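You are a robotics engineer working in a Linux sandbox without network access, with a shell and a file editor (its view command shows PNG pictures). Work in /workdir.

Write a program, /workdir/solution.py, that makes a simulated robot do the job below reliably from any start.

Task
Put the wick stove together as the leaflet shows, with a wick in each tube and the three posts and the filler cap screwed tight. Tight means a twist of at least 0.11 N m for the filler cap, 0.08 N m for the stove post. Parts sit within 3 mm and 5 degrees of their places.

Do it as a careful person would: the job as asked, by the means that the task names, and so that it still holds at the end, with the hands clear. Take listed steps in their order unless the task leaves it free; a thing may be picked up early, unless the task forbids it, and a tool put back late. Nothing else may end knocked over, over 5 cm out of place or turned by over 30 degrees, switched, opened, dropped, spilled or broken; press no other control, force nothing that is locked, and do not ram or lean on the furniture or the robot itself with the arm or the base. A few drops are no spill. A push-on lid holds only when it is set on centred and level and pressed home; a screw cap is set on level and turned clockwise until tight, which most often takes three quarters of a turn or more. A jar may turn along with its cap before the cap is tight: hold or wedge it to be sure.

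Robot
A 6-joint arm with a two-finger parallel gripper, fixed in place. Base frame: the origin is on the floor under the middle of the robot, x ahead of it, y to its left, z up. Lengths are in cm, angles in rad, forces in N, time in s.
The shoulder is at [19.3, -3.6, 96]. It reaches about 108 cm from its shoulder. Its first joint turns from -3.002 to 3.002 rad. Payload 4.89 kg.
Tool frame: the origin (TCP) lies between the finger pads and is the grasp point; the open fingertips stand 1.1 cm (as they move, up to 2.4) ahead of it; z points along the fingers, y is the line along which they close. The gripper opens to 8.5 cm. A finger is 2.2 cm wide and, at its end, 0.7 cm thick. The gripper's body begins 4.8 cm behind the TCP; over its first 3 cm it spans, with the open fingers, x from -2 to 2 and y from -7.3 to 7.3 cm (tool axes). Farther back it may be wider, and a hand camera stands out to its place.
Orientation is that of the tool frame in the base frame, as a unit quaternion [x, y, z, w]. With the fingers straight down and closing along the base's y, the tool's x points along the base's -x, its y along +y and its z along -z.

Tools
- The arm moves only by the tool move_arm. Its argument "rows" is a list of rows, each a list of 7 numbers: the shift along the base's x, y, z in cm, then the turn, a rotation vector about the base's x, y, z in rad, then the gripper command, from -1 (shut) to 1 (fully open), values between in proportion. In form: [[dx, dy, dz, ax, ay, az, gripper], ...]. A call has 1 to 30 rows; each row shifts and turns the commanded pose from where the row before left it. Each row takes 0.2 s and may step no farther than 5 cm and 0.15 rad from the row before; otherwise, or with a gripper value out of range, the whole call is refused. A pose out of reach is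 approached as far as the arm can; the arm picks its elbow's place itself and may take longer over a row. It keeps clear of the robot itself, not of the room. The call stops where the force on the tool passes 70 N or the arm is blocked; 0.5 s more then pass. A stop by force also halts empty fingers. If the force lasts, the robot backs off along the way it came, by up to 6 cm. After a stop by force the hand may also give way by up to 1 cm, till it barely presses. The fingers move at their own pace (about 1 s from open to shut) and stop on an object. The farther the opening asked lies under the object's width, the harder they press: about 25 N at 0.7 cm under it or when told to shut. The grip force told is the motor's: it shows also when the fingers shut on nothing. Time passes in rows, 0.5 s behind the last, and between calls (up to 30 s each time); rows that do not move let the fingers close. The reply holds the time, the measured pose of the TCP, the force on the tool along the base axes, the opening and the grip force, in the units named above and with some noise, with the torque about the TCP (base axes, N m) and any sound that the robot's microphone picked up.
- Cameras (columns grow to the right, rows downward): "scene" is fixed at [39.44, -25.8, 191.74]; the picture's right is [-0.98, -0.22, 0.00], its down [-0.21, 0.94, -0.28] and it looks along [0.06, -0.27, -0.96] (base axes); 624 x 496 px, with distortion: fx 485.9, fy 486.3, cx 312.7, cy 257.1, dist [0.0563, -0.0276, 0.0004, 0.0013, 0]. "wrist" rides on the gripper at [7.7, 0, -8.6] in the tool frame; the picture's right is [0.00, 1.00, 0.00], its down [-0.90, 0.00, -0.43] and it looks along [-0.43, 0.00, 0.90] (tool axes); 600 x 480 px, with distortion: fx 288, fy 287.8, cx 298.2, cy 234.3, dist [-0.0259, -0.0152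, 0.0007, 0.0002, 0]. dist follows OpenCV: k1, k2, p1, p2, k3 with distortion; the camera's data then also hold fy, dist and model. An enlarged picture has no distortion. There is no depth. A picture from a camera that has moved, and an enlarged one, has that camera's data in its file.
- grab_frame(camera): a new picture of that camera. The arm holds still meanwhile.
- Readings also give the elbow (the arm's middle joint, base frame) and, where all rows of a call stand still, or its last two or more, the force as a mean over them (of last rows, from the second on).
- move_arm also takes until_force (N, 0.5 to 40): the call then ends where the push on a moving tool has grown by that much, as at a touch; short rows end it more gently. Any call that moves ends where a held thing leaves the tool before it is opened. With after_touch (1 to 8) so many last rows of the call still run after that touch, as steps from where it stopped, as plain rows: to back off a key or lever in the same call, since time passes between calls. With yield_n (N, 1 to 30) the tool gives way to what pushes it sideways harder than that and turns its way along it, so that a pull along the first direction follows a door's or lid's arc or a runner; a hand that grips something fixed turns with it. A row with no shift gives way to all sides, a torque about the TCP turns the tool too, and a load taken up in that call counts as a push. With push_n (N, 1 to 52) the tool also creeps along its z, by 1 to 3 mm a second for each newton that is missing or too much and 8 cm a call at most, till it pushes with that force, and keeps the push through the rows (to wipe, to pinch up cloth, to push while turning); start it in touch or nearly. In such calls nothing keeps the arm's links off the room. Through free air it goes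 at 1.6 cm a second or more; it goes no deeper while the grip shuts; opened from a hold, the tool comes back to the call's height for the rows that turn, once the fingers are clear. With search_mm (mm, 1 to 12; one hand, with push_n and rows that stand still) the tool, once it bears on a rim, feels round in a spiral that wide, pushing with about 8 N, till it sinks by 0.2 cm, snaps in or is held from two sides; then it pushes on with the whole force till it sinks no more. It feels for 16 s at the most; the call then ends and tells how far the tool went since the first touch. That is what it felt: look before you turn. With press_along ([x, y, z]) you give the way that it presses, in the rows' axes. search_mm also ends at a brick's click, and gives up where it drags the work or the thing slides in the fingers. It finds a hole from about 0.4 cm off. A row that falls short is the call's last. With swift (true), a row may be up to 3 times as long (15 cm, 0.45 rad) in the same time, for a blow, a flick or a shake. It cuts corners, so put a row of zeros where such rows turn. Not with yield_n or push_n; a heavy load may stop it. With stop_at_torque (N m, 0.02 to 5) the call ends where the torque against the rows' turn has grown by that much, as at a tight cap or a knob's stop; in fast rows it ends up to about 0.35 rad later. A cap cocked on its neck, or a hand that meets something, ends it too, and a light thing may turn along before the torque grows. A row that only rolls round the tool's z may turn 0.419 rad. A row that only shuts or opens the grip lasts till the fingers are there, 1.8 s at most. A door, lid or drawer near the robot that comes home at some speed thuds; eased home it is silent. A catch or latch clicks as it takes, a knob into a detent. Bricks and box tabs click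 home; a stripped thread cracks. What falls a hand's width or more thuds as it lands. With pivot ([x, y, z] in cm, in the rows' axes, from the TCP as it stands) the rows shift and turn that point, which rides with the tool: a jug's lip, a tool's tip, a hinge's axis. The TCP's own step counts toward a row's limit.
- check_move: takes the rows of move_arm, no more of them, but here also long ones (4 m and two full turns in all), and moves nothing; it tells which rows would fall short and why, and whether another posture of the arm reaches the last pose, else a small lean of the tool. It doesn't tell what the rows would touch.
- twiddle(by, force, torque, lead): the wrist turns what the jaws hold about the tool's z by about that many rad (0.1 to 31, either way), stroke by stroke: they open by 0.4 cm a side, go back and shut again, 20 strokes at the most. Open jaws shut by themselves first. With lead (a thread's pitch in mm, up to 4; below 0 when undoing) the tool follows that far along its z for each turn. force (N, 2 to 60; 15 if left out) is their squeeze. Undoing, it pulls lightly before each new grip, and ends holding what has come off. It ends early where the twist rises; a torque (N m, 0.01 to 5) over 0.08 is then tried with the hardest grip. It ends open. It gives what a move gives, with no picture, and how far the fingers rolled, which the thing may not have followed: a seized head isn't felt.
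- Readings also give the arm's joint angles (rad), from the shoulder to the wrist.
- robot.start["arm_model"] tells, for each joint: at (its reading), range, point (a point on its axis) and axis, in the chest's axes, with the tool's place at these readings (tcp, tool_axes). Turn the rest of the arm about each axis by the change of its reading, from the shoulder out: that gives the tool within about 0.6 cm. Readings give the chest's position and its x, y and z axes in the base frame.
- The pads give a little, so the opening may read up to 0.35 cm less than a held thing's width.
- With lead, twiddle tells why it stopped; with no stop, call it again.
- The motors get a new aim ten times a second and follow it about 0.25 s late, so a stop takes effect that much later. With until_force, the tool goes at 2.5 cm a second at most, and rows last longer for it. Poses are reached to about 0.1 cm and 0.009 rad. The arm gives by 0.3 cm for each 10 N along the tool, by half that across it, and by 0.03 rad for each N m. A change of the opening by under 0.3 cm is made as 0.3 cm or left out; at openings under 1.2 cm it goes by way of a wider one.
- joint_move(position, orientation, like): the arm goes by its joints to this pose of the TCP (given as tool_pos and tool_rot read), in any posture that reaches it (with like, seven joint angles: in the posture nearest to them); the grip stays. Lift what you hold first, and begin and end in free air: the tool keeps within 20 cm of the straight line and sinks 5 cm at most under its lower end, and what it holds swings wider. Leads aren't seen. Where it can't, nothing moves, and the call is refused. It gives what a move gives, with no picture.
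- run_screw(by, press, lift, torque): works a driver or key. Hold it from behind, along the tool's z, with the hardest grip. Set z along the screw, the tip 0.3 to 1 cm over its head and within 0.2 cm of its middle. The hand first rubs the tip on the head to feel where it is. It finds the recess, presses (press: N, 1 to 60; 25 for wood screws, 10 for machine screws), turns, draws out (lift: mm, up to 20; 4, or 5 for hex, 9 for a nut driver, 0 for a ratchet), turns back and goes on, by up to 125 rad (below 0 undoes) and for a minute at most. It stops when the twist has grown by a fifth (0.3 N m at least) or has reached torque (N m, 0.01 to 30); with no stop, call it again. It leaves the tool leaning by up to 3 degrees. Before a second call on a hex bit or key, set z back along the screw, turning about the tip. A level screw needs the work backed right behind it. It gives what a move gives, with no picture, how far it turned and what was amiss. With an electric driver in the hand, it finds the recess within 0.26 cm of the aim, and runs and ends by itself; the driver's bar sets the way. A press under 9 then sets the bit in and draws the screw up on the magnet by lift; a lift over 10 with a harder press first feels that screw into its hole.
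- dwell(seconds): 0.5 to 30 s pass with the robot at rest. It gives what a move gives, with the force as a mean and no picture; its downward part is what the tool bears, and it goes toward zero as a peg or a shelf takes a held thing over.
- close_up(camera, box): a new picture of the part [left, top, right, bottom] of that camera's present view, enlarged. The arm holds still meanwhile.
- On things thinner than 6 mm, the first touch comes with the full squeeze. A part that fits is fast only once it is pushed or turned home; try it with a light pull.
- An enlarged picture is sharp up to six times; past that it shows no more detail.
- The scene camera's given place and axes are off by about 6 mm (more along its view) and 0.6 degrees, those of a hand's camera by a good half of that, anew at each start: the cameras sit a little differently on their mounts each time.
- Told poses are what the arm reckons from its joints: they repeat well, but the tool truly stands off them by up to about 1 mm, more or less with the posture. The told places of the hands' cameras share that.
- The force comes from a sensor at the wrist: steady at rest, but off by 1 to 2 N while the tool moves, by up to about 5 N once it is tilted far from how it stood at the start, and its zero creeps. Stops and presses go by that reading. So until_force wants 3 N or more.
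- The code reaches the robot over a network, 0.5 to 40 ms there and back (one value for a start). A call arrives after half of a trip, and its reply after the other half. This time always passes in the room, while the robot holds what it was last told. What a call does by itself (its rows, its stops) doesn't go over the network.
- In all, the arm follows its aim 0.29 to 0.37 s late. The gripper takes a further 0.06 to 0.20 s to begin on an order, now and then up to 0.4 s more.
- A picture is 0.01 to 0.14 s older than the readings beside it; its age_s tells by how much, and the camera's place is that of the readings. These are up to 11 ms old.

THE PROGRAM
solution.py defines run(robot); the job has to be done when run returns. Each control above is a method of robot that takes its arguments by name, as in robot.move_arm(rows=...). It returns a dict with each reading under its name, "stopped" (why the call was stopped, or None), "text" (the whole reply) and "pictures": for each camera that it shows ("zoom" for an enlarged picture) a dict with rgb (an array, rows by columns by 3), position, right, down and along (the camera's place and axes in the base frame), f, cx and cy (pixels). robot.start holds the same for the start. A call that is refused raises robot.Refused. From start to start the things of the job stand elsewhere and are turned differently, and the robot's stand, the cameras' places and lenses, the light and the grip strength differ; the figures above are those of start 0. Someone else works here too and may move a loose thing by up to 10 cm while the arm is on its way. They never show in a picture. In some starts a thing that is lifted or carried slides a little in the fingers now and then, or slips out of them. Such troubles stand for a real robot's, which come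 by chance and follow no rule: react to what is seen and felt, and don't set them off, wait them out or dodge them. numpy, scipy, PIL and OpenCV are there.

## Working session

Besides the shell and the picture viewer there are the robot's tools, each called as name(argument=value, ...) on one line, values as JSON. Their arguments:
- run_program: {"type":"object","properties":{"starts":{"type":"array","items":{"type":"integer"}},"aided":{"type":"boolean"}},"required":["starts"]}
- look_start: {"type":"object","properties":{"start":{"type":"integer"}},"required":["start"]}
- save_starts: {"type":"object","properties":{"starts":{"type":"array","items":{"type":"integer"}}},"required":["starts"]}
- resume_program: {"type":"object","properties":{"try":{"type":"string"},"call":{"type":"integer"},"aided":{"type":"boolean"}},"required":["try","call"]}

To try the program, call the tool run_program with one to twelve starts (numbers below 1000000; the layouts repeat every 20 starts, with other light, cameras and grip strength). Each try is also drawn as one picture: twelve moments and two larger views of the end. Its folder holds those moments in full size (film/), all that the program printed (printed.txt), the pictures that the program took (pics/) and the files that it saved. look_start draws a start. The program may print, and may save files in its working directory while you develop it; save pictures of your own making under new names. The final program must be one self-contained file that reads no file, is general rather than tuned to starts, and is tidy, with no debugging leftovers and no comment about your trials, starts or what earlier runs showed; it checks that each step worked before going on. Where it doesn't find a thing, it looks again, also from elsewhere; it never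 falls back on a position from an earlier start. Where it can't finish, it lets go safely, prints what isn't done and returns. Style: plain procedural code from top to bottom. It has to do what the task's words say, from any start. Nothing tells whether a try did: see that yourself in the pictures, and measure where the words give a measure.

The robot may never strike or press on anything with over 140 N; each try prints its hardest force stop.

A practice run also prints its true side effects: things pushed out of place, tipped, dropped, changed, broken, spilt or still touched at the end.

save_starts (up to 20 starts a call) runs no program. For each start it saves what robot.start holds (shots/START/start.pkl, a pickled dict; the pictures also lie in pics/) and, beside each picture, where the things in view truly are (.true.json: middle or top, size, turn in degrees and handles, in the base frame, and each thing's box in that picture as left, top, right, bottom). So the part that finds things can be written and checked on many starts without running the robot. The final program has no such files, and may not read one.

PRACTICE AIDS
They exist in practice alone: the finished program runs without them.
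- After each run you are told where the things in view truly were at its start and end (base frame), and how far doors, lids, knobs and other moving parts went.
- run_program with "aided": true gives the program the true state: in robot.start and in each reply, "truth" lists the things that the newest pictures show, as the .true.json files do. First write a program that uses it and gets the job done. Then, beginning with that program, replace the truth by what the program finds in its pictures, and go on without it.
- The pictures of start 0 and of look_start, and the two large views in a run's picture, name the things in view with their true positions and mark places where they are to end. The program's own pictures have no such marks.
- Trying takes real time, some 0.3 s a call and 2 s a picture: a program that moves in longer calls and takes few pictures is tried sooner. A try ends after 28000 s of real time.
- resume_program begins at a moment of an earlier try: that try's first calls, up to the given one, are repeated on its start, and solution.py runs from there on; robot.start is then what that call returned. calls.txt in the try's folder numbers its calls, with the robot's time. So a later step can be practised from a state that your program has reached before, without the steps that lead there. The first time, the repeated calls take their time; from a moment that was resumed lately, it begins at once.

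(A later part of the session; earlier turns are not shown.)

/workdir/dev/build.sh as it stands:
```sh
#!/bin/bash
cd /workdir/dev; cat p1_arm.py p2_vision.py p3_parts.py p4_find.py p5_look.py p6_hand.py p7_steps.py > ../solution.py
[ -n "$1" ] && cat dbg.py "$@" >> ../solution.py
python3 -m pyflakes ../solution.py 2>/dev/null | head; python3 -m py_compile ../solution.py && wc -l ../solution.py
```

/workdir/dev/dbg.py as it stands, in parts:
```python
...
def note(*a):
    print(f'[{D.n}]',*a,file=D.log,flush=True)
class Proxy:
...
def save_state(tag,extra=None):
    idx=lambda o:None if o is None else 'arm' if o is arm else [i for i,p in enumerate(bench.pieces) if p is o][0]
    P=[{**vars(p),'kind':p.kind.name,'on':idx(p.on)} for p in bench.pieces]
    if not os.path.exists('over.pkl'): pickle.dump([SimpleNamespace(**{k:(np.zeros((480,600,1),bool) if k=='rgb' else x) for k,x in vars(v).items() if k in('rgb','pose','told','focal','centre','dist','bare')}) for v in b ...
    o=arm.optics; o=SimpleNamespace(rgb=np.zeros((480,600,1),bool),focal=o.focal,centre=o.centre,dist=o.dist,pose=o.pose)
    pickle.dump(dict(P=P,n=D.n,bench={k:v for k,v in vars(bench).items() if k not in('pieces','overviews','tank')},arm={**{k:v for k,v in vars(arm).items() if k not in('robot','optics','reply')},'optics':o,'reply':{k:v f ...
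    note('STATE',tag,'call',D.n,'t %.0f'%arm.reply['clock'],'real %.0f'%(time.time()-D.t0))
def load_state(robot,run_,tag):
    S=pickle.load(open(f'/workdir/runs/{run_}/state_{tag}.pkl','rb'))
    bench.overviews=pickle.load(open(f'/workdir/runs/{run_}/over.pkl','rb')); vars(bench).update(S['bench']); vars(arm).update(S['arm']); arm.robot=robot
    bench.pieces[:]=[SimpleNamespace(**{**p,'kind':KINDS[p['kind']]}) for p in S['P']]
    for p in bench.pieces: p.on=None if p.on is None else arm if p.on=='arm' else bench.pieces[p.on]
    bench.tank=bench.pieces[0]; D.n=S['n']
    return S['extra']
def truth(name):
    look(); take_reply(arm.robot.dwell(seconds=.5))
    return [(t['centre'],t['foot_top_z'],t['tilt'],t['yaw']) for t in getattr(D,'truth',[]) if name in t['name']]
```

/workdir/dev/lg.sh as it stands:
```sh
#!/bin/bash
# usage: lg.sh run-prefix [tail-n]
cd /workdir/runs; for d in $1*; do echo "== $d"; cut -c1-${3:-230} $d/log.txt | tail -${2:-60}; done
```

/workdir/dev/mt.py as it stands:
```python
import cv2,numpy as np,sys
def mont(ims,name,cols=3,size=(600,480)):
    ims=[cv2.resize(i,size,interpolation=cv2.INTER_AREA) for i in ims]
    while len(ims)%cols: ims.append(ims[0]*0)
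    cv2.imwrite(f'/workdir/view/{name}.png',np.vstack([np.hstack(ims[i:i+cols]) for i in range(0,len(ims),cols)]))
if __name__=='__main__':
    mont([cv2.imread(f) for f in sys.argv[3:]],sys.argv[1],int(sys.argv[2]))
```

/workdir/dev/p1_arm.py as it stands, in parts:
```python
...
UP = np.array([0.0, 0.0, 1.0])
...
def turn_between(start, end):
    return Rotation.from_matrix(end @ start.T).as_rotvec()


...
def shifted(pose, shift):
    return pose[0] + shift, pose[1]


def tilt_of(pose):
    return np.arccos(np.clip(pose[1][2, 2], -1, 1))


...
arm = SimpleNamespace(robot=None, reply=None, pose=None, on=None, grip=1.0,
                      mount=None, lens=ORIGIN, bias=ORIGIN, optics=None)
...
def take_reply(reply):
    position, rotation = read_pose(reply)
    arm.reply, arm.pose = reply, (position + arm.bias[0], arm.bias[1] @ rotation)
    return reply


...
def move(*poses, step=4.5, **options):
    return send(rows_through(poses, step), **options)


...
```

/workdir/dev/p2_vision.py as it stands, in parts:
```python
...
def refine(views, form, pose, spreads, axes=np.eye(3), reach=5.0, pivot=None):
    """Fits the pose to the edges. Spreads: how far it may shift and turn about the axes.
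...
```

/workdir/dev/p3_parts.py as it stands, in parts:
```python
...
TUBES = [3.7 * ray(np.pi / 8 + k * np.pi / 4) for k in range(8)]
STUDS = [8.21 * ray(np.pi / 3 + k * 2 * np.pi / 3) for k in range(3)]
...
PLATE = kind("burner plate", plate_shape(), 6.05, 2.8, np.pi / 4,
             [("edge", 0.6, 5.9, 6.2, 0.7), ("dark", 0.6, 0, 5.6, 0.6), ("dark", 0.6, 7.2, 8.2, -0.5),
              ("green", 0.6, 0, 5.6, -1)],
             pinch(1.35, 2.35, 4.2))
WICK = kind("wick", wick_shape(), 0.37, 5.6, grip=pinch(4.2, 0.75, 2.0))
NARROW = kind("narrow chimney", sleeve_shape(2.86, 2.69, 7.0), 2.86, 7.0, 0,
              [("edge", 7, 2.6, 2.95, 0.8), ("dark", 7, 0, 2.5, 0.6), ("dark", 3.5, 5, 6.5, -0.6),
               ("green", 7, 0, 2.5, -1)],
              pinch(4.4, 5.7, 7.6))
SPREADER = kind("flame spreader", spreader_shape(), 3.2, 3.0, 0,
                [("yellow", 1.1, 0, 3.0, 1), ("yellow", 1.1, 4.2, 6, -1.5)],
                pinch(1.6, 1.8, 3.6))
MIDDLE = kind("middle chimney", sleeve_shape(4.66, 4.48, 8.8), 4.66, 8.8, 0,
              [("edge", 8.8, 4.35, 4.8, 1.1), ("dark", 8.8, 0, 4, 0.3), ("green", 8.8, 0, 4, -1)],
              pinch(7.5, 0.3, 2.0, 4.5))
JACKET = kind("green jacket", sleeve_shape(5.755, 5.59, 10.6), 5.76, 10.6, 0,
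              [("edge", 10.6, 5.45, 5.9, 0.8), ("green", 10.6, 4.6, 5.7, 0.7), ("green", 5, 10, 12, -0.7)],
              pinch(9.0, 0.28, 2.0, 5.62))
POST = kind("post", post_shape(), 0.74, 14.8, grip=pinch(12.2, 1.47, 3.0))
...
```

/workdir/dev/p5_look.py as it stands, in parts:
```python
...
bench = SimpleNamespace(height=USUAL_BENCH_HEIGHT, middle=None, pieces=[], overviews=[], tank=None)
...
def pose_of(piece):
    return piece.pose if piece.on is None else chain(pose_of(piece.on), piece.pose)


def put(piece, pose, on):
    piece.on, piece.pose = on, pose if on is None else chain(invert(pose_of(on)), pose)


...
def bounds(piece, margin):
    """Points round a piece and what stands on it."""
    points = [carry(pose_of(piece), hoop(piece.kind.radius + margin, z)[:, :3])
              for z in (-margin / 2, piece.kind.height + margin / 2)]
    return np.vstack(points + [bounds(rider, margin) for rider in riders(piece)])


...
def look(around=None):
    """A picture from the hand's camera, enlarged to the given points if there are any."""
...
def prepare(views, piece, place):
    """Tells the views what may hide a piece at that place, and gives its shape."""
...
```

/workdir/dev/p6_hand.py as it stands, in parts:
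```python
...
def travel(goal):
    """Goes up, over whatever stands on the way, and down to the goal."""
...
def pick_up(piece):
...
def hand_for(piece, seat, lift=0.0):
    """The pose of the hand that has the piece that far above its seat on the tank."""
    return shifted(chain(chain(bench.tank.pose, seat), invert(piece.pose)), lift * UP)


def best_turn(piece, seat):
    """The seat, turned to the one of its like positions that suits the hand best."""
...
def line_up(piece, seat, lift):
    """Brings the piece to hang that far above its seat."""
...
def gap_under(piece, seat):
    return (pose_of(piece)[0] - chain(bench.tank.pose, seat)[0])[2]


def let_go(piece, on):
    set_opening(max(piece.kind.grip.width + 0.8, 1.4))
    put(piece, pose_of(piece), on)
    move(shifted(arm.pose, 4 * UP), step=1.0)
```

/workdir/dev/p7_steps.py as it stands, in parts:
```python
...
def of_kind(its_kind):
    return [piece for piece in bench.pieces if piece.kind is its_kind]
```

View /workdir/view/f.png

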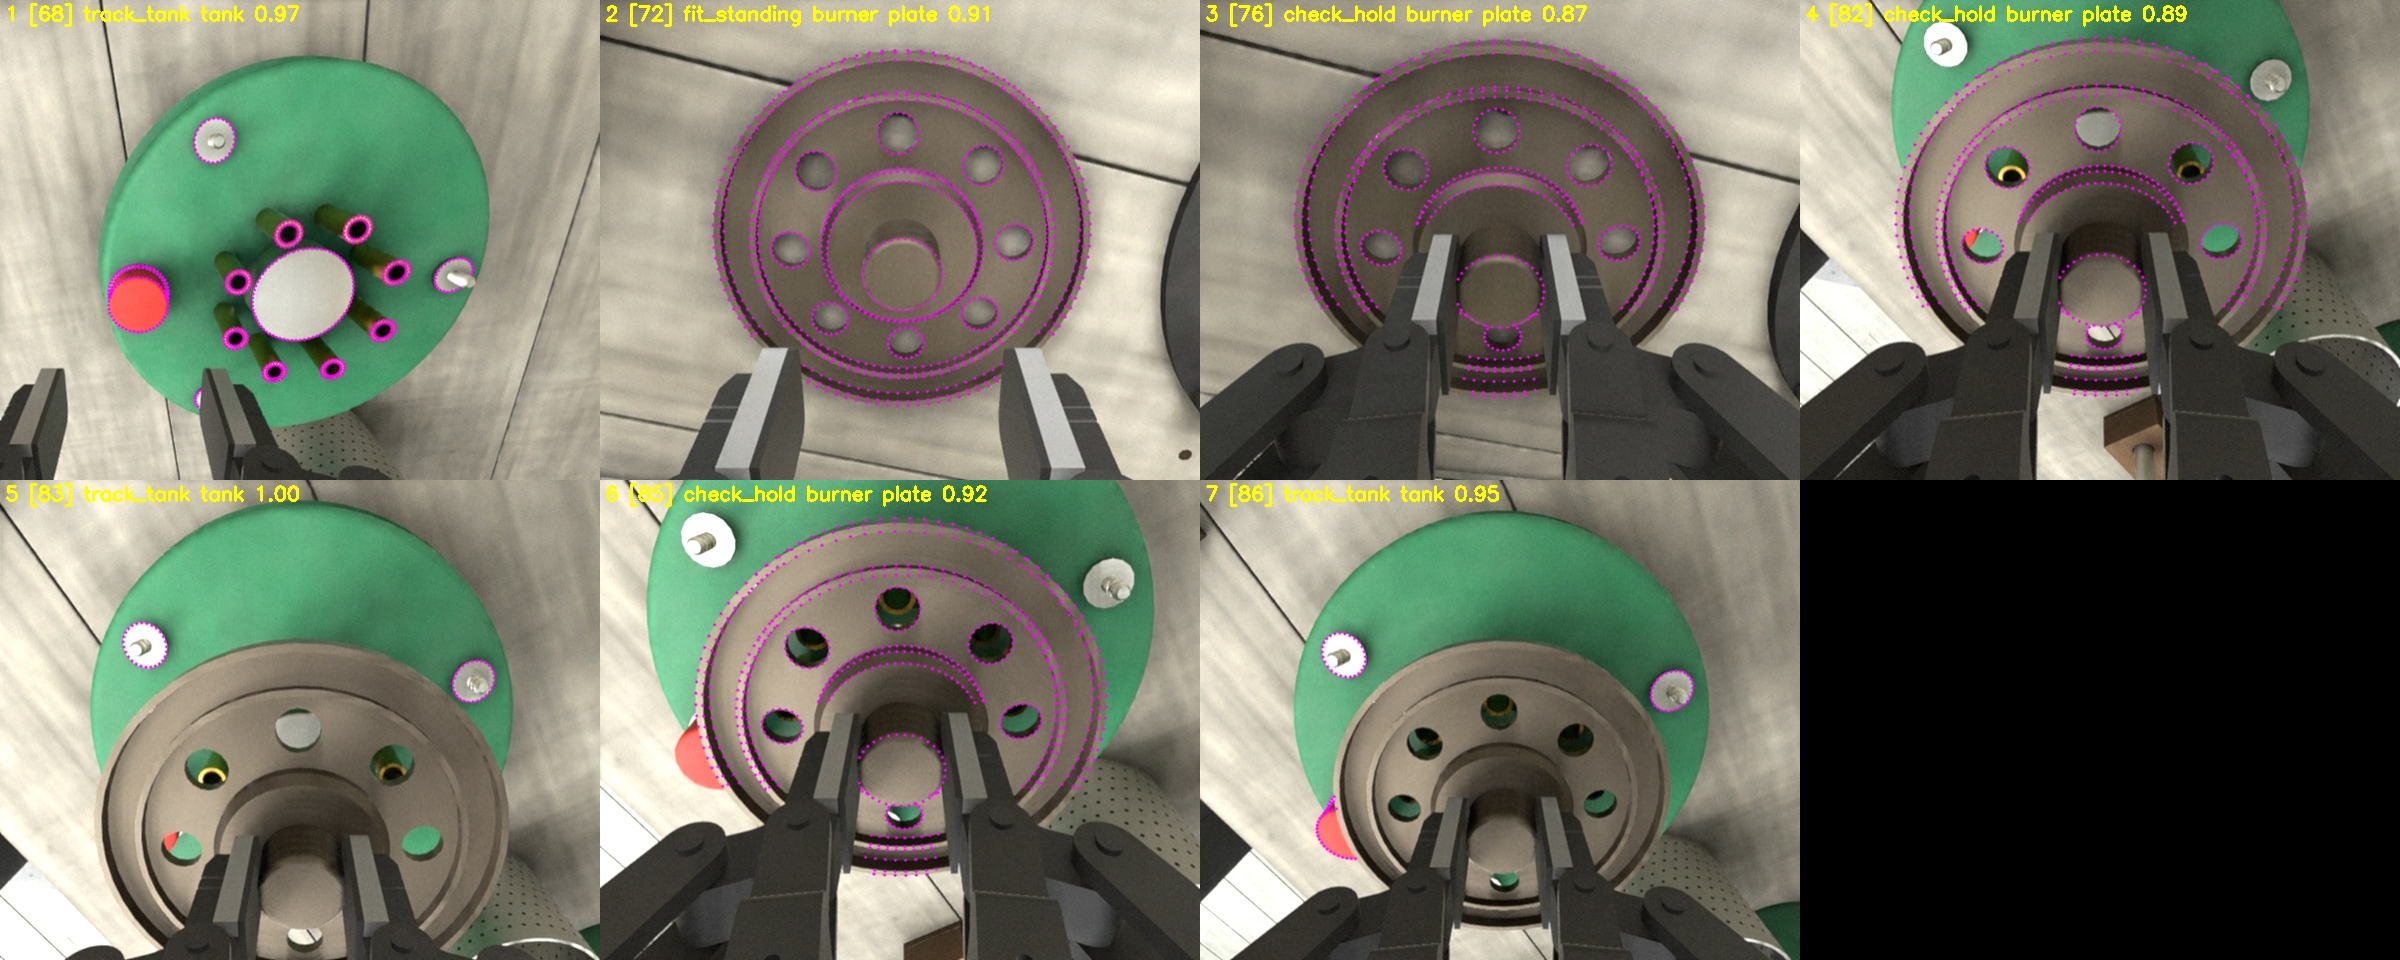

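```bash
cd /workdir/dev; cat > ec.py <<'E'
def lower(piece,seat,entry,off=0,stop=-.3):
    move(shifted(hand_for(piece,seat,entry+.3),off),step=.5); note('miss',hand_for(piece,seat,entry+.3)[0]-arm.pose[0],turn_between(arm.pose[1],hand_for(piece,seat)[1]))
    move(shifted(hand_for(piece,seat,stop),off),step=.1 if entry<2 else .15,until_force=4); note('gap',gap_under(piece,seat),'miss',hand_for(piece,seat)[0]-arm.pose[0],turn_between(arm.pose[1],hand_for(piece,seat)[1]))
def inspect(p):
    move(shifted(arm.pose,4*UP)); v=look(bounds(p,1)); f=prepare([v],p,pose_of(p)[0])
    pose,q=refine([v],f,pose_of(p),(.1,.1,.1,.02,.02,.01)); put(p,pose,bench.tank); note('local',p.pose[0],tilt_of(p.pose))
E
cat > e4.py <<'E'
def run(robot):
    robot=Proxy(robot); seat=load_state(robot,'013_start2','plate2'); p=of_kind(PLATE)[0]
    let_go(p,bench.tank); inspect(p); save_state('platedone')
    for k in range(2):
        p=of_kind(WICK)[k]; pick_up(p)
        seat=best_turn(p,(TUBES[k]+5.2*UP,np.eye(3)))
        travel(hand_for(p,seat,7.5)); line_up(p,seat,7.5); line_up(p,seat,4.6)
        save_state(f'wick{k}',seat)
        lower(p,seat,4.0,stop=0.05); note(truth('wick'))
        let_go(p,bench.tank); inspect(p); note(truth('wick')); save_state(f'wickdone{k}')
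E
./build.sh ec.py e4.py
```

```text
1144 ../solution.py
```

resume_program(try="013_start2", call=88, aided=true)

```text
start 2: the program ran to its end; ended at 229 s after 61 calls; force stops 0; side effects: none; picture: runs/014_start2/film.png
truly, at the start (base frame, cm): stove tank middle [57.3, -50.7, 77.6], turned -141.0 degrees; burner plate middle [78.7, -43.6, 74.4], turned -142.0 degrees; stiff wick middle [67.2, -20.4, 76.3], turned -133.0 degrees; stiff wick middle [64.7, -23.0, 76.3], turned -133.0 degrees; stiff wick middle [62.3, -25.6, 76.3], turned -133.0 degrees; stiff wick middle [59.8, -28.3, 76.3], turned -133.0 degrees; stiff wick middle [70.0, -23.0, 76.3], turned -133.0 degrees; stiff wick middle [67.5, -25.6, 76.3], turned -133.0 degrees; stiff wick middle [65.0, -28.2, 76.3], turned -133.0 degrees; stiff wick middle [62.6, -30.9, 76.3], turned -133.0 degrees; narrow chimney middle [80.5, -10.7, 76.5], turned -70.0 degrees; middle chimney middle [47.4, -66.0, 77.4], turned -132.0 degrees; green jacket middle [43.2, -79.6, 78.3], turned 44.0 degrees; flame spreader middle [25.0, -78.7, 74.5], turned -124.0 degrees; pan ring middle [88.7, -27.9, 74.2], turned -115.0 degrees; filler cap middle [36.9, -44.4, 73.8], turned -64.0 degrees
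truly, at the end (base frame, cm): stove tank middle [57.3, -50.8, 77.6], turned -141.0 degrees; burner plate middle [57.2, -50.8, 82.4], turned 84.0 degrees; stiff wick middle [67.2, -20.4, 76.3], turned -133.0 degrees; stiff wick middle [64.7, -23.0, 76.3], turned -133.0 degrees; stiff wick middle [62.3, -25.6, 76.3], turned -133.0 degrees; stiff wick middle [53.8, -51.9, 81.8], turned 146.0 degrees; stiff wick middle [70.0, -23.0, 76.3], turned -133.0 degrees; stiff wick middle [67.5, -25.6, 76.3], turned -133.0 degrees; stiff wick middle [65.0, -28.2, 76.3], turned -133.0 degrees; stiff wick middle [54.1, -49.1, 81.8], turned 145.0 degrees; narrow chimney middle [80.5, -10.7, 76.5], turned -70.0 degrees; middle chimney middle [47.4, -66.0, 77.4], turned -132.0 degrees; green jacket middle [43.2, -79.6, 78.3], turned 44.0 degrees; flame spreader middle [25.0, -78.7, 74.5], turned -124.0 degrees; pan ring middle [88.7, -27.9, 74.2], turned -115.0 degrees; filler cap middle [52.2, -44.6, 80.1], turned -24.0 degrees
```

```bash
cd /workdir; dev/lg.sh 014 | grep -v dwell; python3 dev/mt.py f 5 $(ls runs/014*/fits/* | head -10)
```

```text
== 014_start2
[92]   fit#1 inspect burner plate q=0.91 n=893 [ 57.177 -50.841  80.745] d [-0.012 -0.019 -0.044] [0.002 0.    0.003] tilt 0.006
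[92] local [0.056 0.078 7.956] 0.006074981361368569
[92] STATE platedone call 92 t 164 real 81
[96]   fit#2 fit_standing wick block q=0.83 n=474 [ 64.96  -25.699  72.79 ] d [0.073 0.084 0.   ] [ 0.     0.    -0.004] tilt 0.000
[98]   move_arm {'until_force': 6} 9 z 80.12 F [-0.3, -0.3, 0.5] T [0.02, -0.04, 0.0] w 1.96 
[100]   fit#3 check_hold wick q=0.69 n=37 [ 62.697 -30.994  73.236] d [ 0.045 -0.055  0.017] [0.004 0.    0.   ] tilt 0.004
[106]   fit#4 check_hold wick q=0.70 n=74 [ 54.095 -49.06   85.511] d [ 0.066  0.069 -0.042] [-0.012  0.006  0.   ] tilt 0.015
[107]   fit#5 track_tank tank q=0.85 n=537 [ 57.291 -50.848  72.778] d [ 0.019 -0.013 -0.01 ] [0.    0.    0.003] tilt 0.000
[109]   fit#6 check_hold wick q=0.71 n=71 [ 54.008 -49.067  82.67 ] d [ 0.035  0.005 -0.051] [-0.001 -0.001  0.   ] tilt 0.003
[110]   fit#7 track_tank tank q=0.83 n=463 [ 57.313 -50.86   72.798] d [ 0.021 -0.011  0.02 ] [0. 0. 0.] tilt 0.000
[110] STATE wick0 call 110 t 186 real 103
[111] miss [ 0.058 -0.057  0.051] [-0.003  0.001  0.003]
[112]   move_arm {'until_force': 4} 29 z 85.60 F [0.0, -0.6, 0.5] T [0.07, 0.01, 0.0] w 0.71 stopped in row 28: the force on the tool changed by as much as was asked; the commanded pose now lies on the row's line, as far along as 
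[112] gap 0.8290640262273996 miss [ 0.058  0.013 -0.829] [-0.002  0.003 -0.006]
[114] [([67.2, -20.4, 76.3], [73.5, 79.1], 0, -133.0), ([64.7, -23.0, 76.3], [73.5, 79.1], 0, -133.0), ([62.3, -25.6, 76.3], [73.5, 79.1], 0, -133.0), ([59.8, -28.3, 76.3], [73.5, 79.1], 0, -133.0), ([70.0, -23.0, 76.3], [73.5, 79
[118]   fit#8 inspect wick q=0.82 n=45 [ 53.98  -49.103  78.988] d [-0.024  0.065  0.156] [ 0.006  0.004 -0.   ] tilt 0.000
[118] local [3.476 1.451 6.19 ] 0.0004820706078779315
[120] [([67.2, -20.4, 76.3], [73.5, 79.1], 0, -133.0), ([64.7, -23.0, 76.3], [73.5, 79.1], 0, -133.0), ([62.3, -25.6, 76.3], [73.5, 79.1], 0, -133.0), ([59.8, -28.3, 76.3], [73.5, 79.1], 0, -133.0), ([70.0, -23.0, 76.3], [73.5, 79
[120] STATE wickdone0 call 120 t 199 real 117
[124]   fit#9 fit_standing wick block q=0.83 n=381 [ 65.005 -25.692  72.79 ] d [0.045 0.007 0.   ] [ 0.     0.    -0.002] tilt 0.000
[126]   move_arm {'until_force': 6} 9 z 80.09 F [0.0, -0.3, 0.2] T [0.05, -0.01, 0.0] w 2.01 
[129]   fit#10 check_hold wick q=0.68 n=32 [ 59.891 -28.297  73.266] d [ 0.021 -0.031  0.004] [ 0.    -0.006  0.   ] tilt 0.006
[135]   fit#11 check_hold wick q=0.71 n=69 [ 53.627 -51.881  85.449] d [ 0.098 -0.058 -0.02 ] [ 0.01   0.014 -0.   ] tilt 0.015
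[136]   fit#12 track_tank tank q=0.77 n=515 [ 57.295 -50.871  72.806] d [-0.018 -0.011  0.008] [ 0.     0.    -0.001] tilt 0.000
[138]   fit#13 check_hold wick q=0.72 n=69 [ 53.759 -51.938  82.612] d [ 0.019  0.001 -0.031] [ 0. -0.  0.] tilt 0.008
[139]   fit#14 track_tank tank q=0.74 n=434 [ 57.295 -50.83   72.784] d [ 0.001  0.041 -0.022] [0. 0. 0.] tilt 0.000
[139] STATE wick1 call 139 t 217 real 136
[140] miss [-0.039  0.045 -0.047] [0.001 0.001 0.007]
[141]   move_arm {'until_force': 4} 29 z 85.63 F [-0.6, -0.3, 0.0] T [0.05, -0.08, 0.0] w 0.71 stopped in row 26: the force on the tool changed by as much as was asked; the commanded pose now lies on the row's line, as far along a
[141] gap 0.8366118290680191 miss [ 0.011 -0.005 -0.837] [ 0.001  0.001 -0.003]
[143] [([67.2, -20.4, 76.3], [73.5, 79.1], 0, -133.0), ([64.7, -23.0, 76.3], [73.5, 79.1], 0, -133.0), ([62.3, -25.6, 76.3], [73.5, 79.1], 0, -133.0), ([53.8, -51.9, 81.8], [79.0, 84.6], 0, 146.0), ([70.0, -23.0, 76.3], [73.5, 79.
[147]   fit#15 inspect wick q=0.74 n=47 [ 53.727 -51.918  78.947] d [-0.027  0.012  0.126] [ 0.     0.008 -0.   ] tilt 0.006
[147] local [1.432 3.444 6.163] 0.006467153923898189
[149] [([67.2, -20.4, 76.3], [73.5, 79.1], 0, -133.0), ([64.7, -23.0, 76.3], [73.5, 79.1], 0, -133.0), ([62.3, -25.6, 76.3], [73.5, 79.1], 0, -133.0), ([53.8, -51.9, 81.8], [79.0, 84.6], 0, 146.0), ([70.0, -23.0, 76.3], [73.5, 79.
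[149] STATE wickdone1 call 149 t 229 real 150
```

View /workdir/view/f.png

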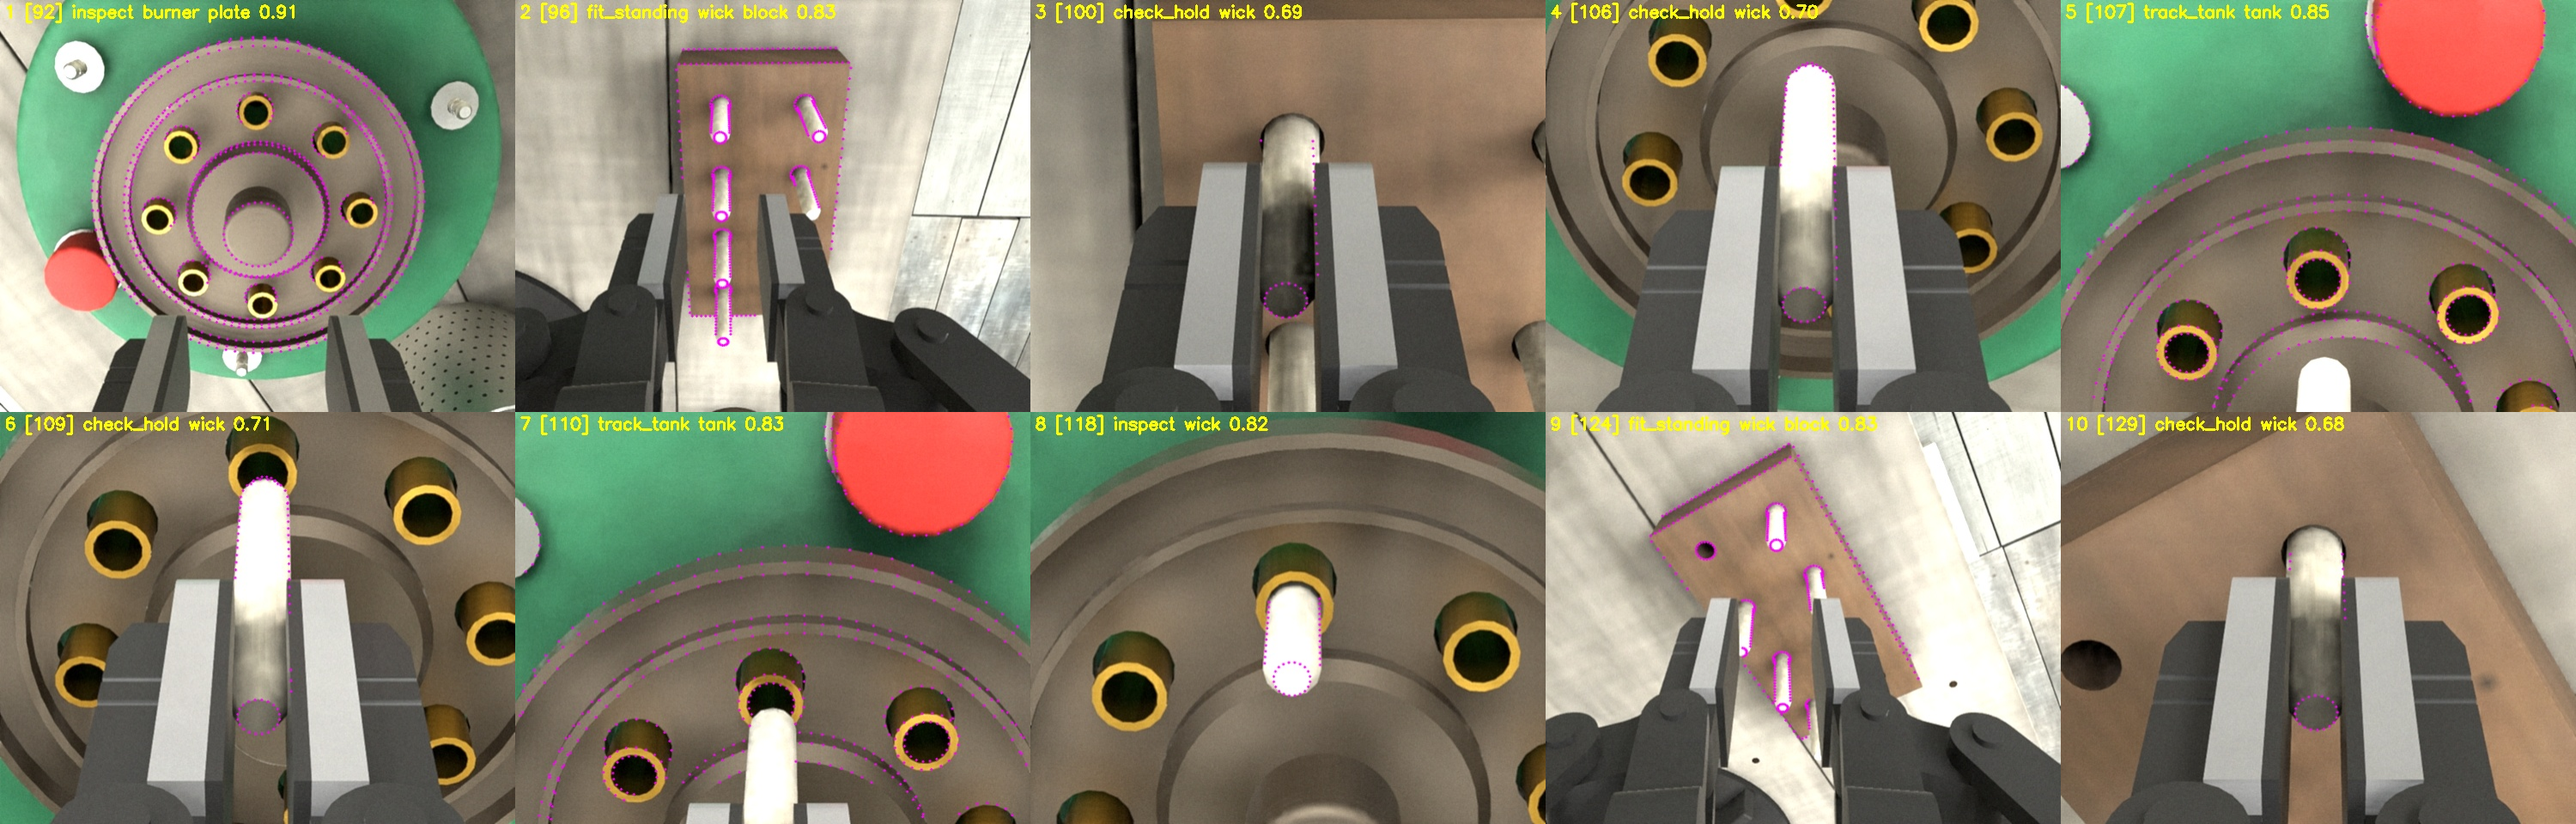

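```bash
cd /workdir/dev
cat > e5.py <<'E'
def run(robot):
    robot=Proxy(robot); load_state(robot,'014_start2','wickdone1')
    for k in range(2,8):
        p=of_kind(WICK)[k]; pick_up(p)
        seat=best_turn(p,(TUBES[k]+6*UP,np.eye(3)))
        travel(hand_for(p,seat,6.7)); line_up(p,seat,6.7); line_up(p,seat,3.8)
        lower(p,seat,3.2)
        if k==2:
            take_reply(robot.move_arm(rows=[[0,0,0,0,0,0,arm.grip]]*5,push_n=15)); note('pushed',gap_under(p,seat))
        let_go(p,bench.tank); inspect(p)
    save_state('wicksdone')
    plate=of_kind(PLATE)[0]
    for K,base,z,entry,high in ((NARROW,plate,.4,.75,6),(SPREADER,of_kind(NARROW)[0],6.2,.8,4),(MIDDLE,plate,.4,.4,11),(JACKET,plate,.4,.5,11)):
        p=of_kind(K)[0]; pick_up(p)
        seat=best_turn(p,(base.pose[0]+z*UP,np.eye(3)))
        travel(hand_for(p,seat,high)); line_up(p,seat,high); line_up(p,seat,entry+.7)
        save_state(K.name[:4],seat)
        lower(p,seat,entry); note(truth(K.name))
        let_go(p,bench.tank); inspect(p); note(truth(K.name)); save_state(K.name[:4]+'done')
    p=of_kind(POST)[0]; pick_up(p)
    seat=best_turn(p,(STUDS[0]+6.3*UP,np.eye(3)))
    travel(hand_for(p,seat,5)); line_up(p,seat,5); line_up(p,seat,1.9)
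    save_state('post',seat)
    lower(p,seat,1.2); note(truth('post')); save_state('post2',seat)
E
./build.sh ec.py e5.py
```

```text
1158 ../solution.py
```

resume_program(try="014_start2", call=149, aided=true)

```text
start 2: the program ran to its end; ended at 574 s after 298 calls; force stops 0; side effects: stove post2 is still touched; picture: runs/015_start2/film.png
truly, at the start (base frame, cm): stove tank middle [57.3, -50.7, 77.6], turned -141.0 degrees; burner plate middle [78.7, -43.6, 74.4], turned -142.0 degrees; stiff wick middle [67.2, -20.4, 76.3], turned -133.0 degrees; stiff wick middle [64.7, -23.0, 76.3], turned -133.0 degrees; stiff wick middle [62.3, -25.6, 76.3], turned -133.0 degrees; stiff wick middle [59.8, -28.3, 76.3], turned -133.0 degrees; stiff wick middle [70.0, -23.0, 76.3], turned -133.0 degrees; stiff wick middle [67.5, -25.6, 76.3], turned -133.0 degrees; stiff wick middle [65.0, -28.2, 76.3], turned -133.0 degrees; stiff wick middle [62.6, -30.9, 76.3], turned -133.0 degrees; narrow chimney middle [80.5, -10.7, 76.5], turned -70.0 degrees; middle chimney middle [47.4, -66.0, 77.4], turned -132.0 degrees; green jacket middle [43.2, -79.6, 78.3], turned 44.0 degrees; flame spreader middle [25.0, -78.7, 74.5], turned -124.0 degrees; pan ring middle [88.7, -27.9, 74.2], turned -115.0 degrees; filler cap middle [36.9, -44.4, 73.8], turned -64.0 degrees
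truly, at the end (base frame, cm): stove tank middle [57.3, -50.8, 77.6], turned -141.0 degrees; burner plate middle [57.2, -50.7, 82.4], turned 84.0 degrees; middle chimney middle [57.2, -50.8, 85.8], turned -152.0 degrees; green jacket middle [57.2, -50.7, 86.7], turned 98.0 degrees; flame spreader middle [57.0, -50.7, 89.1], turned 65.0 degrees; pan ring middle [88.7, -27.9, 74.2], turned -115.0 degrees; filler cap middle [52.2, -44.5, 80.1], turned -25.0 degrees; stove post middle [32.6, -61.1, 80.9], turned -132.0 degrees; stove post middle [29.3, -64.8, 80.9], turned -132.0 degrees; stove post middle [49.2, -52.1, 87.0], turned -20.0 degrees; post block middle [29.3, -64.8, 74.4], turned -132.0 degrees; wick block middle [64.9, -25.6, 74.3], turned -133.0 degrees
```

```bash
cd /workdir; dev/lg.sh 015 400 170 | grep -v dwell | sed -n '1,/wicksdone/p' | grep -e gap -e pushed -e local -e push_n; dev/lg.sh 015 400 170 | grep -v dwell | sed -n '/wicksdone/,$p'
```

```text
[171] gap 0.015554448814441457 miss [-0.054  0.041 -0.015] [-0.007 -0.003  0.002]
[172]   move_arm {'push_n': 15} 5 z 85.62 F [-1.5, 1.0, 13.9] T [0.04, 0.02, 0.01] w 0.71 mean force: [-1.35, 1.02, 12.64]
[172] pushed 0.015322344308415836
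[176] local [-1.437  3.488  6.205] 0.00603330167520194
[196] gap 0.007207948837233857 miss [-0.03  -0.018 -0.007] [ 0.003 -0.002  0.   ]
[200] local [-3.363  1.392  6.142] 0.005768676267258446
[221] gap 0.013038290381089723 miss [-0.026 -0.001 -0.013] [-0.002  0.002  0.001]
[225] local [-3.431 -1.443  6.206] 0.0023655398803415963
[248] gap -0.0037001255743831507 miss [0.017 0.01  0.004] [-0.     0.     0.001]
[252] local [-1.39  -3.326  6.173] 0.00166435872076359
[273] gap -0.0014841067791593332 miss [-0.034 -0.068  0.001] [ 0.006 -0.002 -0.004]
[277] local [ 1.47  -3.414  6.162] 0.006163927982019691
[301] gap 0.09207449161011994 miss [ 0.048  0.014 -0.092] [-0.002  0.001  0.007]
[305] local [ 3.498 -1.381  6.25 ] 0.00540690198435774
[305] STATE wicksdone call 305 t 418 real 231
[309]   fit#45 fit_standing narrow chimney q=0.97 n=295 [ 80.538 -10.814  72.79 ] d [-0.012  0.024  0.   ] [0. 0. 0.] tilt 0.000
[311]   move_arm {'until_force': 6} 9 z 79.33 F [-0.1, -0.3, 0.0] T [0.04, -0.02, 0.0] w 7.6 
[316]   fit#46 check_hold narrow chimney q=0.93 n=238 [ 80.539 -10.825  72.785] d [ 0.014 -0.003  0.014] [-0.001 -0.001  0.   ] tilt 0.002
[322]   fit#47 check_hold narrow chimney q=0.89 n=238 [ 57.133 -50.873  87.137] d [-0.003  0.004 -0.007] [ 0.    -0.002  0.   ] tilt 0.003
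[323]   fit#48 track_tank tank q=0.72 n=1068 [ 57.261 -50.882  72.803] d [-0.021 -0.029  0.021] [0. 0. 0.] tilt 0.000
[325]   fit#49 check_hold narrow chimney q=0.91 n=238 [ 57.147 -50.941  82.592] d [ 0.001  0.007 -0.   ] [-0.001  0.    -0.   ] tilt 0.005
[326]   fit#50 track_tank tank q=0.72 n=907 [ 57.265 -50.852  72.807] d [0.004 0.03  0.004] [ 0.  0. -0.] tilt 0.000
[326] STATE narr call 326 t 443 real 259
[327] miss [-0.105  0.026 -0.003] [-0.002 -0.005  0.004]
[328]   move_arm {'until_force': 4} 14 z 87.75 F [0.2, -0.5, 0.3] T [0.01, 0.05, -0.01] w 5.64 stopped in row 14: the force on the tool changed by as much as was asked; t
[328] gap 0.01321578180623817 miss [ 0.005  0.006 -0.013] [-0.    -0.004  0.002]
[330] [([57.1, -50.8, 84.9], [81.4, 88.4], 0, 90.0)]
[334]   fit#51 inspect narrow chimney q=0.96 n=225 [ 57.129 -50.874  81.128] d [-0.021 -0.026 -0.066] [-0.002 -0.     0.   ] tilt 0.002
[334] local [0.07  0.119 8.321] 0.002050264600334075
[336] [([57.2, -50.8, 84.9], [81.4, 88.4], 0, 90.0)]
[336] STATE narrdone call 336 t 453 real 272
[340]   fit#52 fit_standing flame spreader q=0.72 n=190 [ 24.964 -78.764  72.79 ] d [0.057 0.041 0.   ] [0. 0. 0.] tilt 0.000
[342]   move_arm {'until_force': 6} 9 z 76.96 F [-0.6, 0.3, -0.1] T [-0.03, -0.07, 0.02] w 3.55 
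[347]   fit#53 check_hold flame spreader q=0.83 n=145 [ 24.998 -78.766  72.811] d [ 0.032 -0.034 -0.014] [0.004 0.001 0.   ] tilt 0.004
[352]   fit#54 check_hold flame spreader q=0.81 n=145 [ 57.113 -50.813  91.239] d [-0.013  0.005  0.028] [-0.004 -0.005 -0.   ] tilt 0.010
[353]   fit#55 track_tank tank q=0.74 n=1124 [ 57.267 -50.839  72.784] d [ 0.001  0.012 -0.023] [ 0.     0.    -0.001] tilt 0.000
[355]   fit#56 check_hold flame spreader q=0.78 n=149 [ 57.08  -50.849  88.849] d [-0.002  0.002 -0.004] [-0.003  0.001 -0.   ] tilt 0.009
[356]   fit#57 track_tank tank q=0.72 n=999 [ 57.28  -50.848  72.787] d [ 0.013 -0.009  0.003] [ 0.  0. -0.] tilt 0.000
[356] STATE flam call 356 t 476 real 296
[357] miss [-0.077 -0.038  0.014] [-0.001 -0.001 -0.002]
[358]   move_arm {'until_force': 4} 14 z 91.63 F [-0.2, 0.3, 0.9] T [-0.04, -0.02, 0.0] w 1.77 stopped in row 14: the force on the tool changed by as much as was asked; t
[358] gap 0.09649072169142414 miss [ 0.093  0.022 -0.096] [-0.005  0.008 -0.002]
[360] [([57.0, -50.8, 89.1], [87.6, 90.7], 1, 65.0)]
[364]   fit#58 inspect flame spreader q=0.82 n=190 [ 56.997 -50.818  87.342] d [-0.079  0.056 -0.059] [-0.005  0.015  0.   ] tilt 0.007
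[364] local [ 0.202  0.199 14.555] 0.00732839713621521
[366] [([57.0, -50.8, 89.1], [87.6, 90.6], 0, 65.0)]
[366] STATE flamdone call 366 t 486 real 310
[370]   fit#59 fit_standing middle chimney q=0.82 n=328 [ 47.352 -66.101  72.79 ] d [ 0.055 -0.032  0.   ] [0. 0. 0.] tilt 0.000
[372]   move_arm {'until_force': 6} 9 z 82.84 F [-0.6, -0.1, 0.2] T [0.02, -0.08, 0.01] w 2.04 
[375]   fit#60 check_hold middle chimney q=0.90 n=257 [ 47.286 -66.219  72.81 ] d [-0.101 -0.022  0.017] [ 0.003 -0.002 -0.009] tilt 0.003
[381]   fit#61 check_hold middle chimney q=0.97 n=255 [ 57.231 -50.927  92.072] d [0.    0.027 0.02 ] [-0.003 -0.001  0.001] tilt 0.006
[382]   fit#62 track_tank tank q=0.80 n=696 [ 57.233 -50.897  72.803] d [-0.047 -0.049  0.016] [0.    0.    0.001] tilt 0.000
[384]   fit#63 check_hold middle chimney q=0.91 n=221 [ 57.177 -50.919  82.21 ] d [0.003 0.007 0.005] [-0.002  0.001 -0.   ] tilt 0.004
[385]   fit#64 track_tank tank q=0.79 n=589 [ 57.264 -50.865  72.796] d [ 0.031  0.032 -0.007] [0. 0. 0.] tilt 0.000
[385] STATE midd call 385 t 507 real 334
[386] miss [-0.016  0.014  0.002] [ 0.004 -0.     0.003]
[387]   move_arm {'until_force': 4} 10 z 91.36 F [-0.3, -0.3, 0.5] T [0.02, -0.09, 0.01] w 0.24 stopped in row 10: the force on the tool changed by as much as was asked; 
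[387] gap 0.04964413490452557 miss [-0.046  0.014 -0.038] [-0.002 -0.001 -0.006]
[389] [([57.2, -50.8, 85.8], [81.4, 90.3], 0, -152.0)]
[393]   fit#65 inspect middle chimney q=0.91 n=287 [ 57.237 -50.89   81.235] d [ 0.046 -0.007  0.027] [-0.005 -0.004  0.   ] tilt 0.003
[393] local [-0.003  0.037  8.438] 0.0033037117533125573
[395] [([57.2, -50.8, 85.8], [81.4, 90.2], 0, -152.0)]
[395] STATE midddone call 395 t 517 real 348
[399]   fit#66 fit_standing green jacket q=0.79 n=326 [ 43.14  -79.692  72.79 ] d [-0.004  0.05   0.   ] [0. 0. 0.] tilt 0.000
[401]   move_arm {'until_force': 6} 9 z 84.42 F [-0.3, 0.1, 0.4] T [-0.02, -0.03, 0.0] w 2.01 
[404]   fit#67 check_hold green jacket q=0.93 n=260 [ 43.175 -79.743  72.774] d [-0.04  -0.024  0.01 ] [0.001 0.    0.004] tilt 0.001
[410]   fit#68 check_hold green jacket q=0.96 n=260 [ 57.15  -50.722  92.073] d [-0.002 -0.009  0.008] [ 0.001 -0.001 -0.001] tilt 0.009
[411]   fit#69 track_tank tank q=0.89 n=490 [ 57.284 -50.828  72.725] d [ 0.02   0.037 -0.071] [ 0.  0. -0.] tilt 0.000
[413]   fit#70 check_hold green jacket q=0.94 n=217 [ 57.089 -50.94   82.292] d [ 0.013 -0.009 -0.003] [ 0.001  0.001 -0.   ] tilt 0.009
[414]   fit#71 track_tank tank q=0.69 n=550 [ 57.313 -50.856  72.752] d [ 0.028 -0.028  0.026] [0.    0.    0.001] tilt 0.000
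[414] STATE gree call 414 t 537 real 373
[415] miss [-0.027 -0.023 -0.024] [-0.006  0.003  0.005]
[416]   move_arm {'until_force': 4} 12 z 93.29 F [-0.9, 0.2, -1.4] T [-0.06, -0.15, 0.01] w 0.09 stopped in row 8: the force on the tool changed by as much as was asked; 
[416] gap 0.5313381693064372 miss [-0.017  0.047 -0.494] [-0.008  0.003  0.005]
[418] [([57.3, -50.8, 87.2], [81.8, 92.6], 1, 98.0)]
[422]   fit#72 inspect green jacket q=0.64 n=285 [ 57.217 -50.779  81.343] d [-0.131  0.074 -0.193] [ 0.008  0.004 -0.   ] tilt 0.005
[422] local [0.12  0.025 8.591] 0.005173803808061826
[424] [([57.2, -50.7, 86.7], [81.4, 92.0], 0, 98.0)]
[424] STATE greedone call 424 t 546 real 388
[428]   fit#73 fit_standing post block q=0.85 n=519 [ 29.25 -64.9   72.79] d [ 0.012 -0.011  0.   ] [ 0.     0.    -0.001] tilt 0.000
[430]   move_arm {'until_force': 6} 9 z 88.09 F [-0.5, -0.2, 0.4] T [0.04, -0.07, 0.03] w 2.99 
[433]   fit#74 check_hold post q=0.88 n=106 [ 25.968 -68.48   73.203] d [ 0.237 -0.129  0.069] [ 0.002  0.014 -0.001] tilt 0.011
[439]   fit#75 check_hold post q=0.78 n=130 [ 49.329 -52.084  84.057] d [-0.117  0.023 -0.016] [-0.002 -0.009  0.   ] tilt 0.010
[440]   fit#76 track_tank tank q=0.87 n=150 [ 57.307 -50.839  72.753] d [-0.006  0.017  0.001] [ 0.  0. -0.] tilt 0.000
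[442]   fit#77 check_hold post q=0.81 n=130 [ 49.238 -52.221  80.984] d [-0.018 -0.001 -0.014] [ 0.    -0.002  0.   ] tilt 0.008
[443]   fit#78 track_tank tank q=0.83 n=134 [ 57.257 -50.793  72.739] d [-0.049  0.046 -0.014] [ 0.  0. -0.] tilt 0.000
[443] STATE post call 443 t 568 real 412
[444] miss [-0.042 -0.012  0.009] [ 0.002 -0.002 -0.005]
[445]   move_arm {'until_force': 4} 18 z 94.24 F [0.1, 0.1, -2.4] T [-0.01, 0.02, 0.02] w 1.48 stopped in row 14: the force on the tool changed by as much as was asked; t
[445] gap 0.28150807925560173 miss [-0.032 -0.012 -0.281] [ 0.002 -0.002 -0.005]
[447] []
[447] STATE post2 call 447 t 574 real 423
```

```bash
cd /workdir; python3 dev/mt.py f 4 $(for i in 048 054 058 063 064 070 071 072 073 074 077 078; do echo runs/015_start2/fits/$i.jpg; done)
```

```text
(no output)
```

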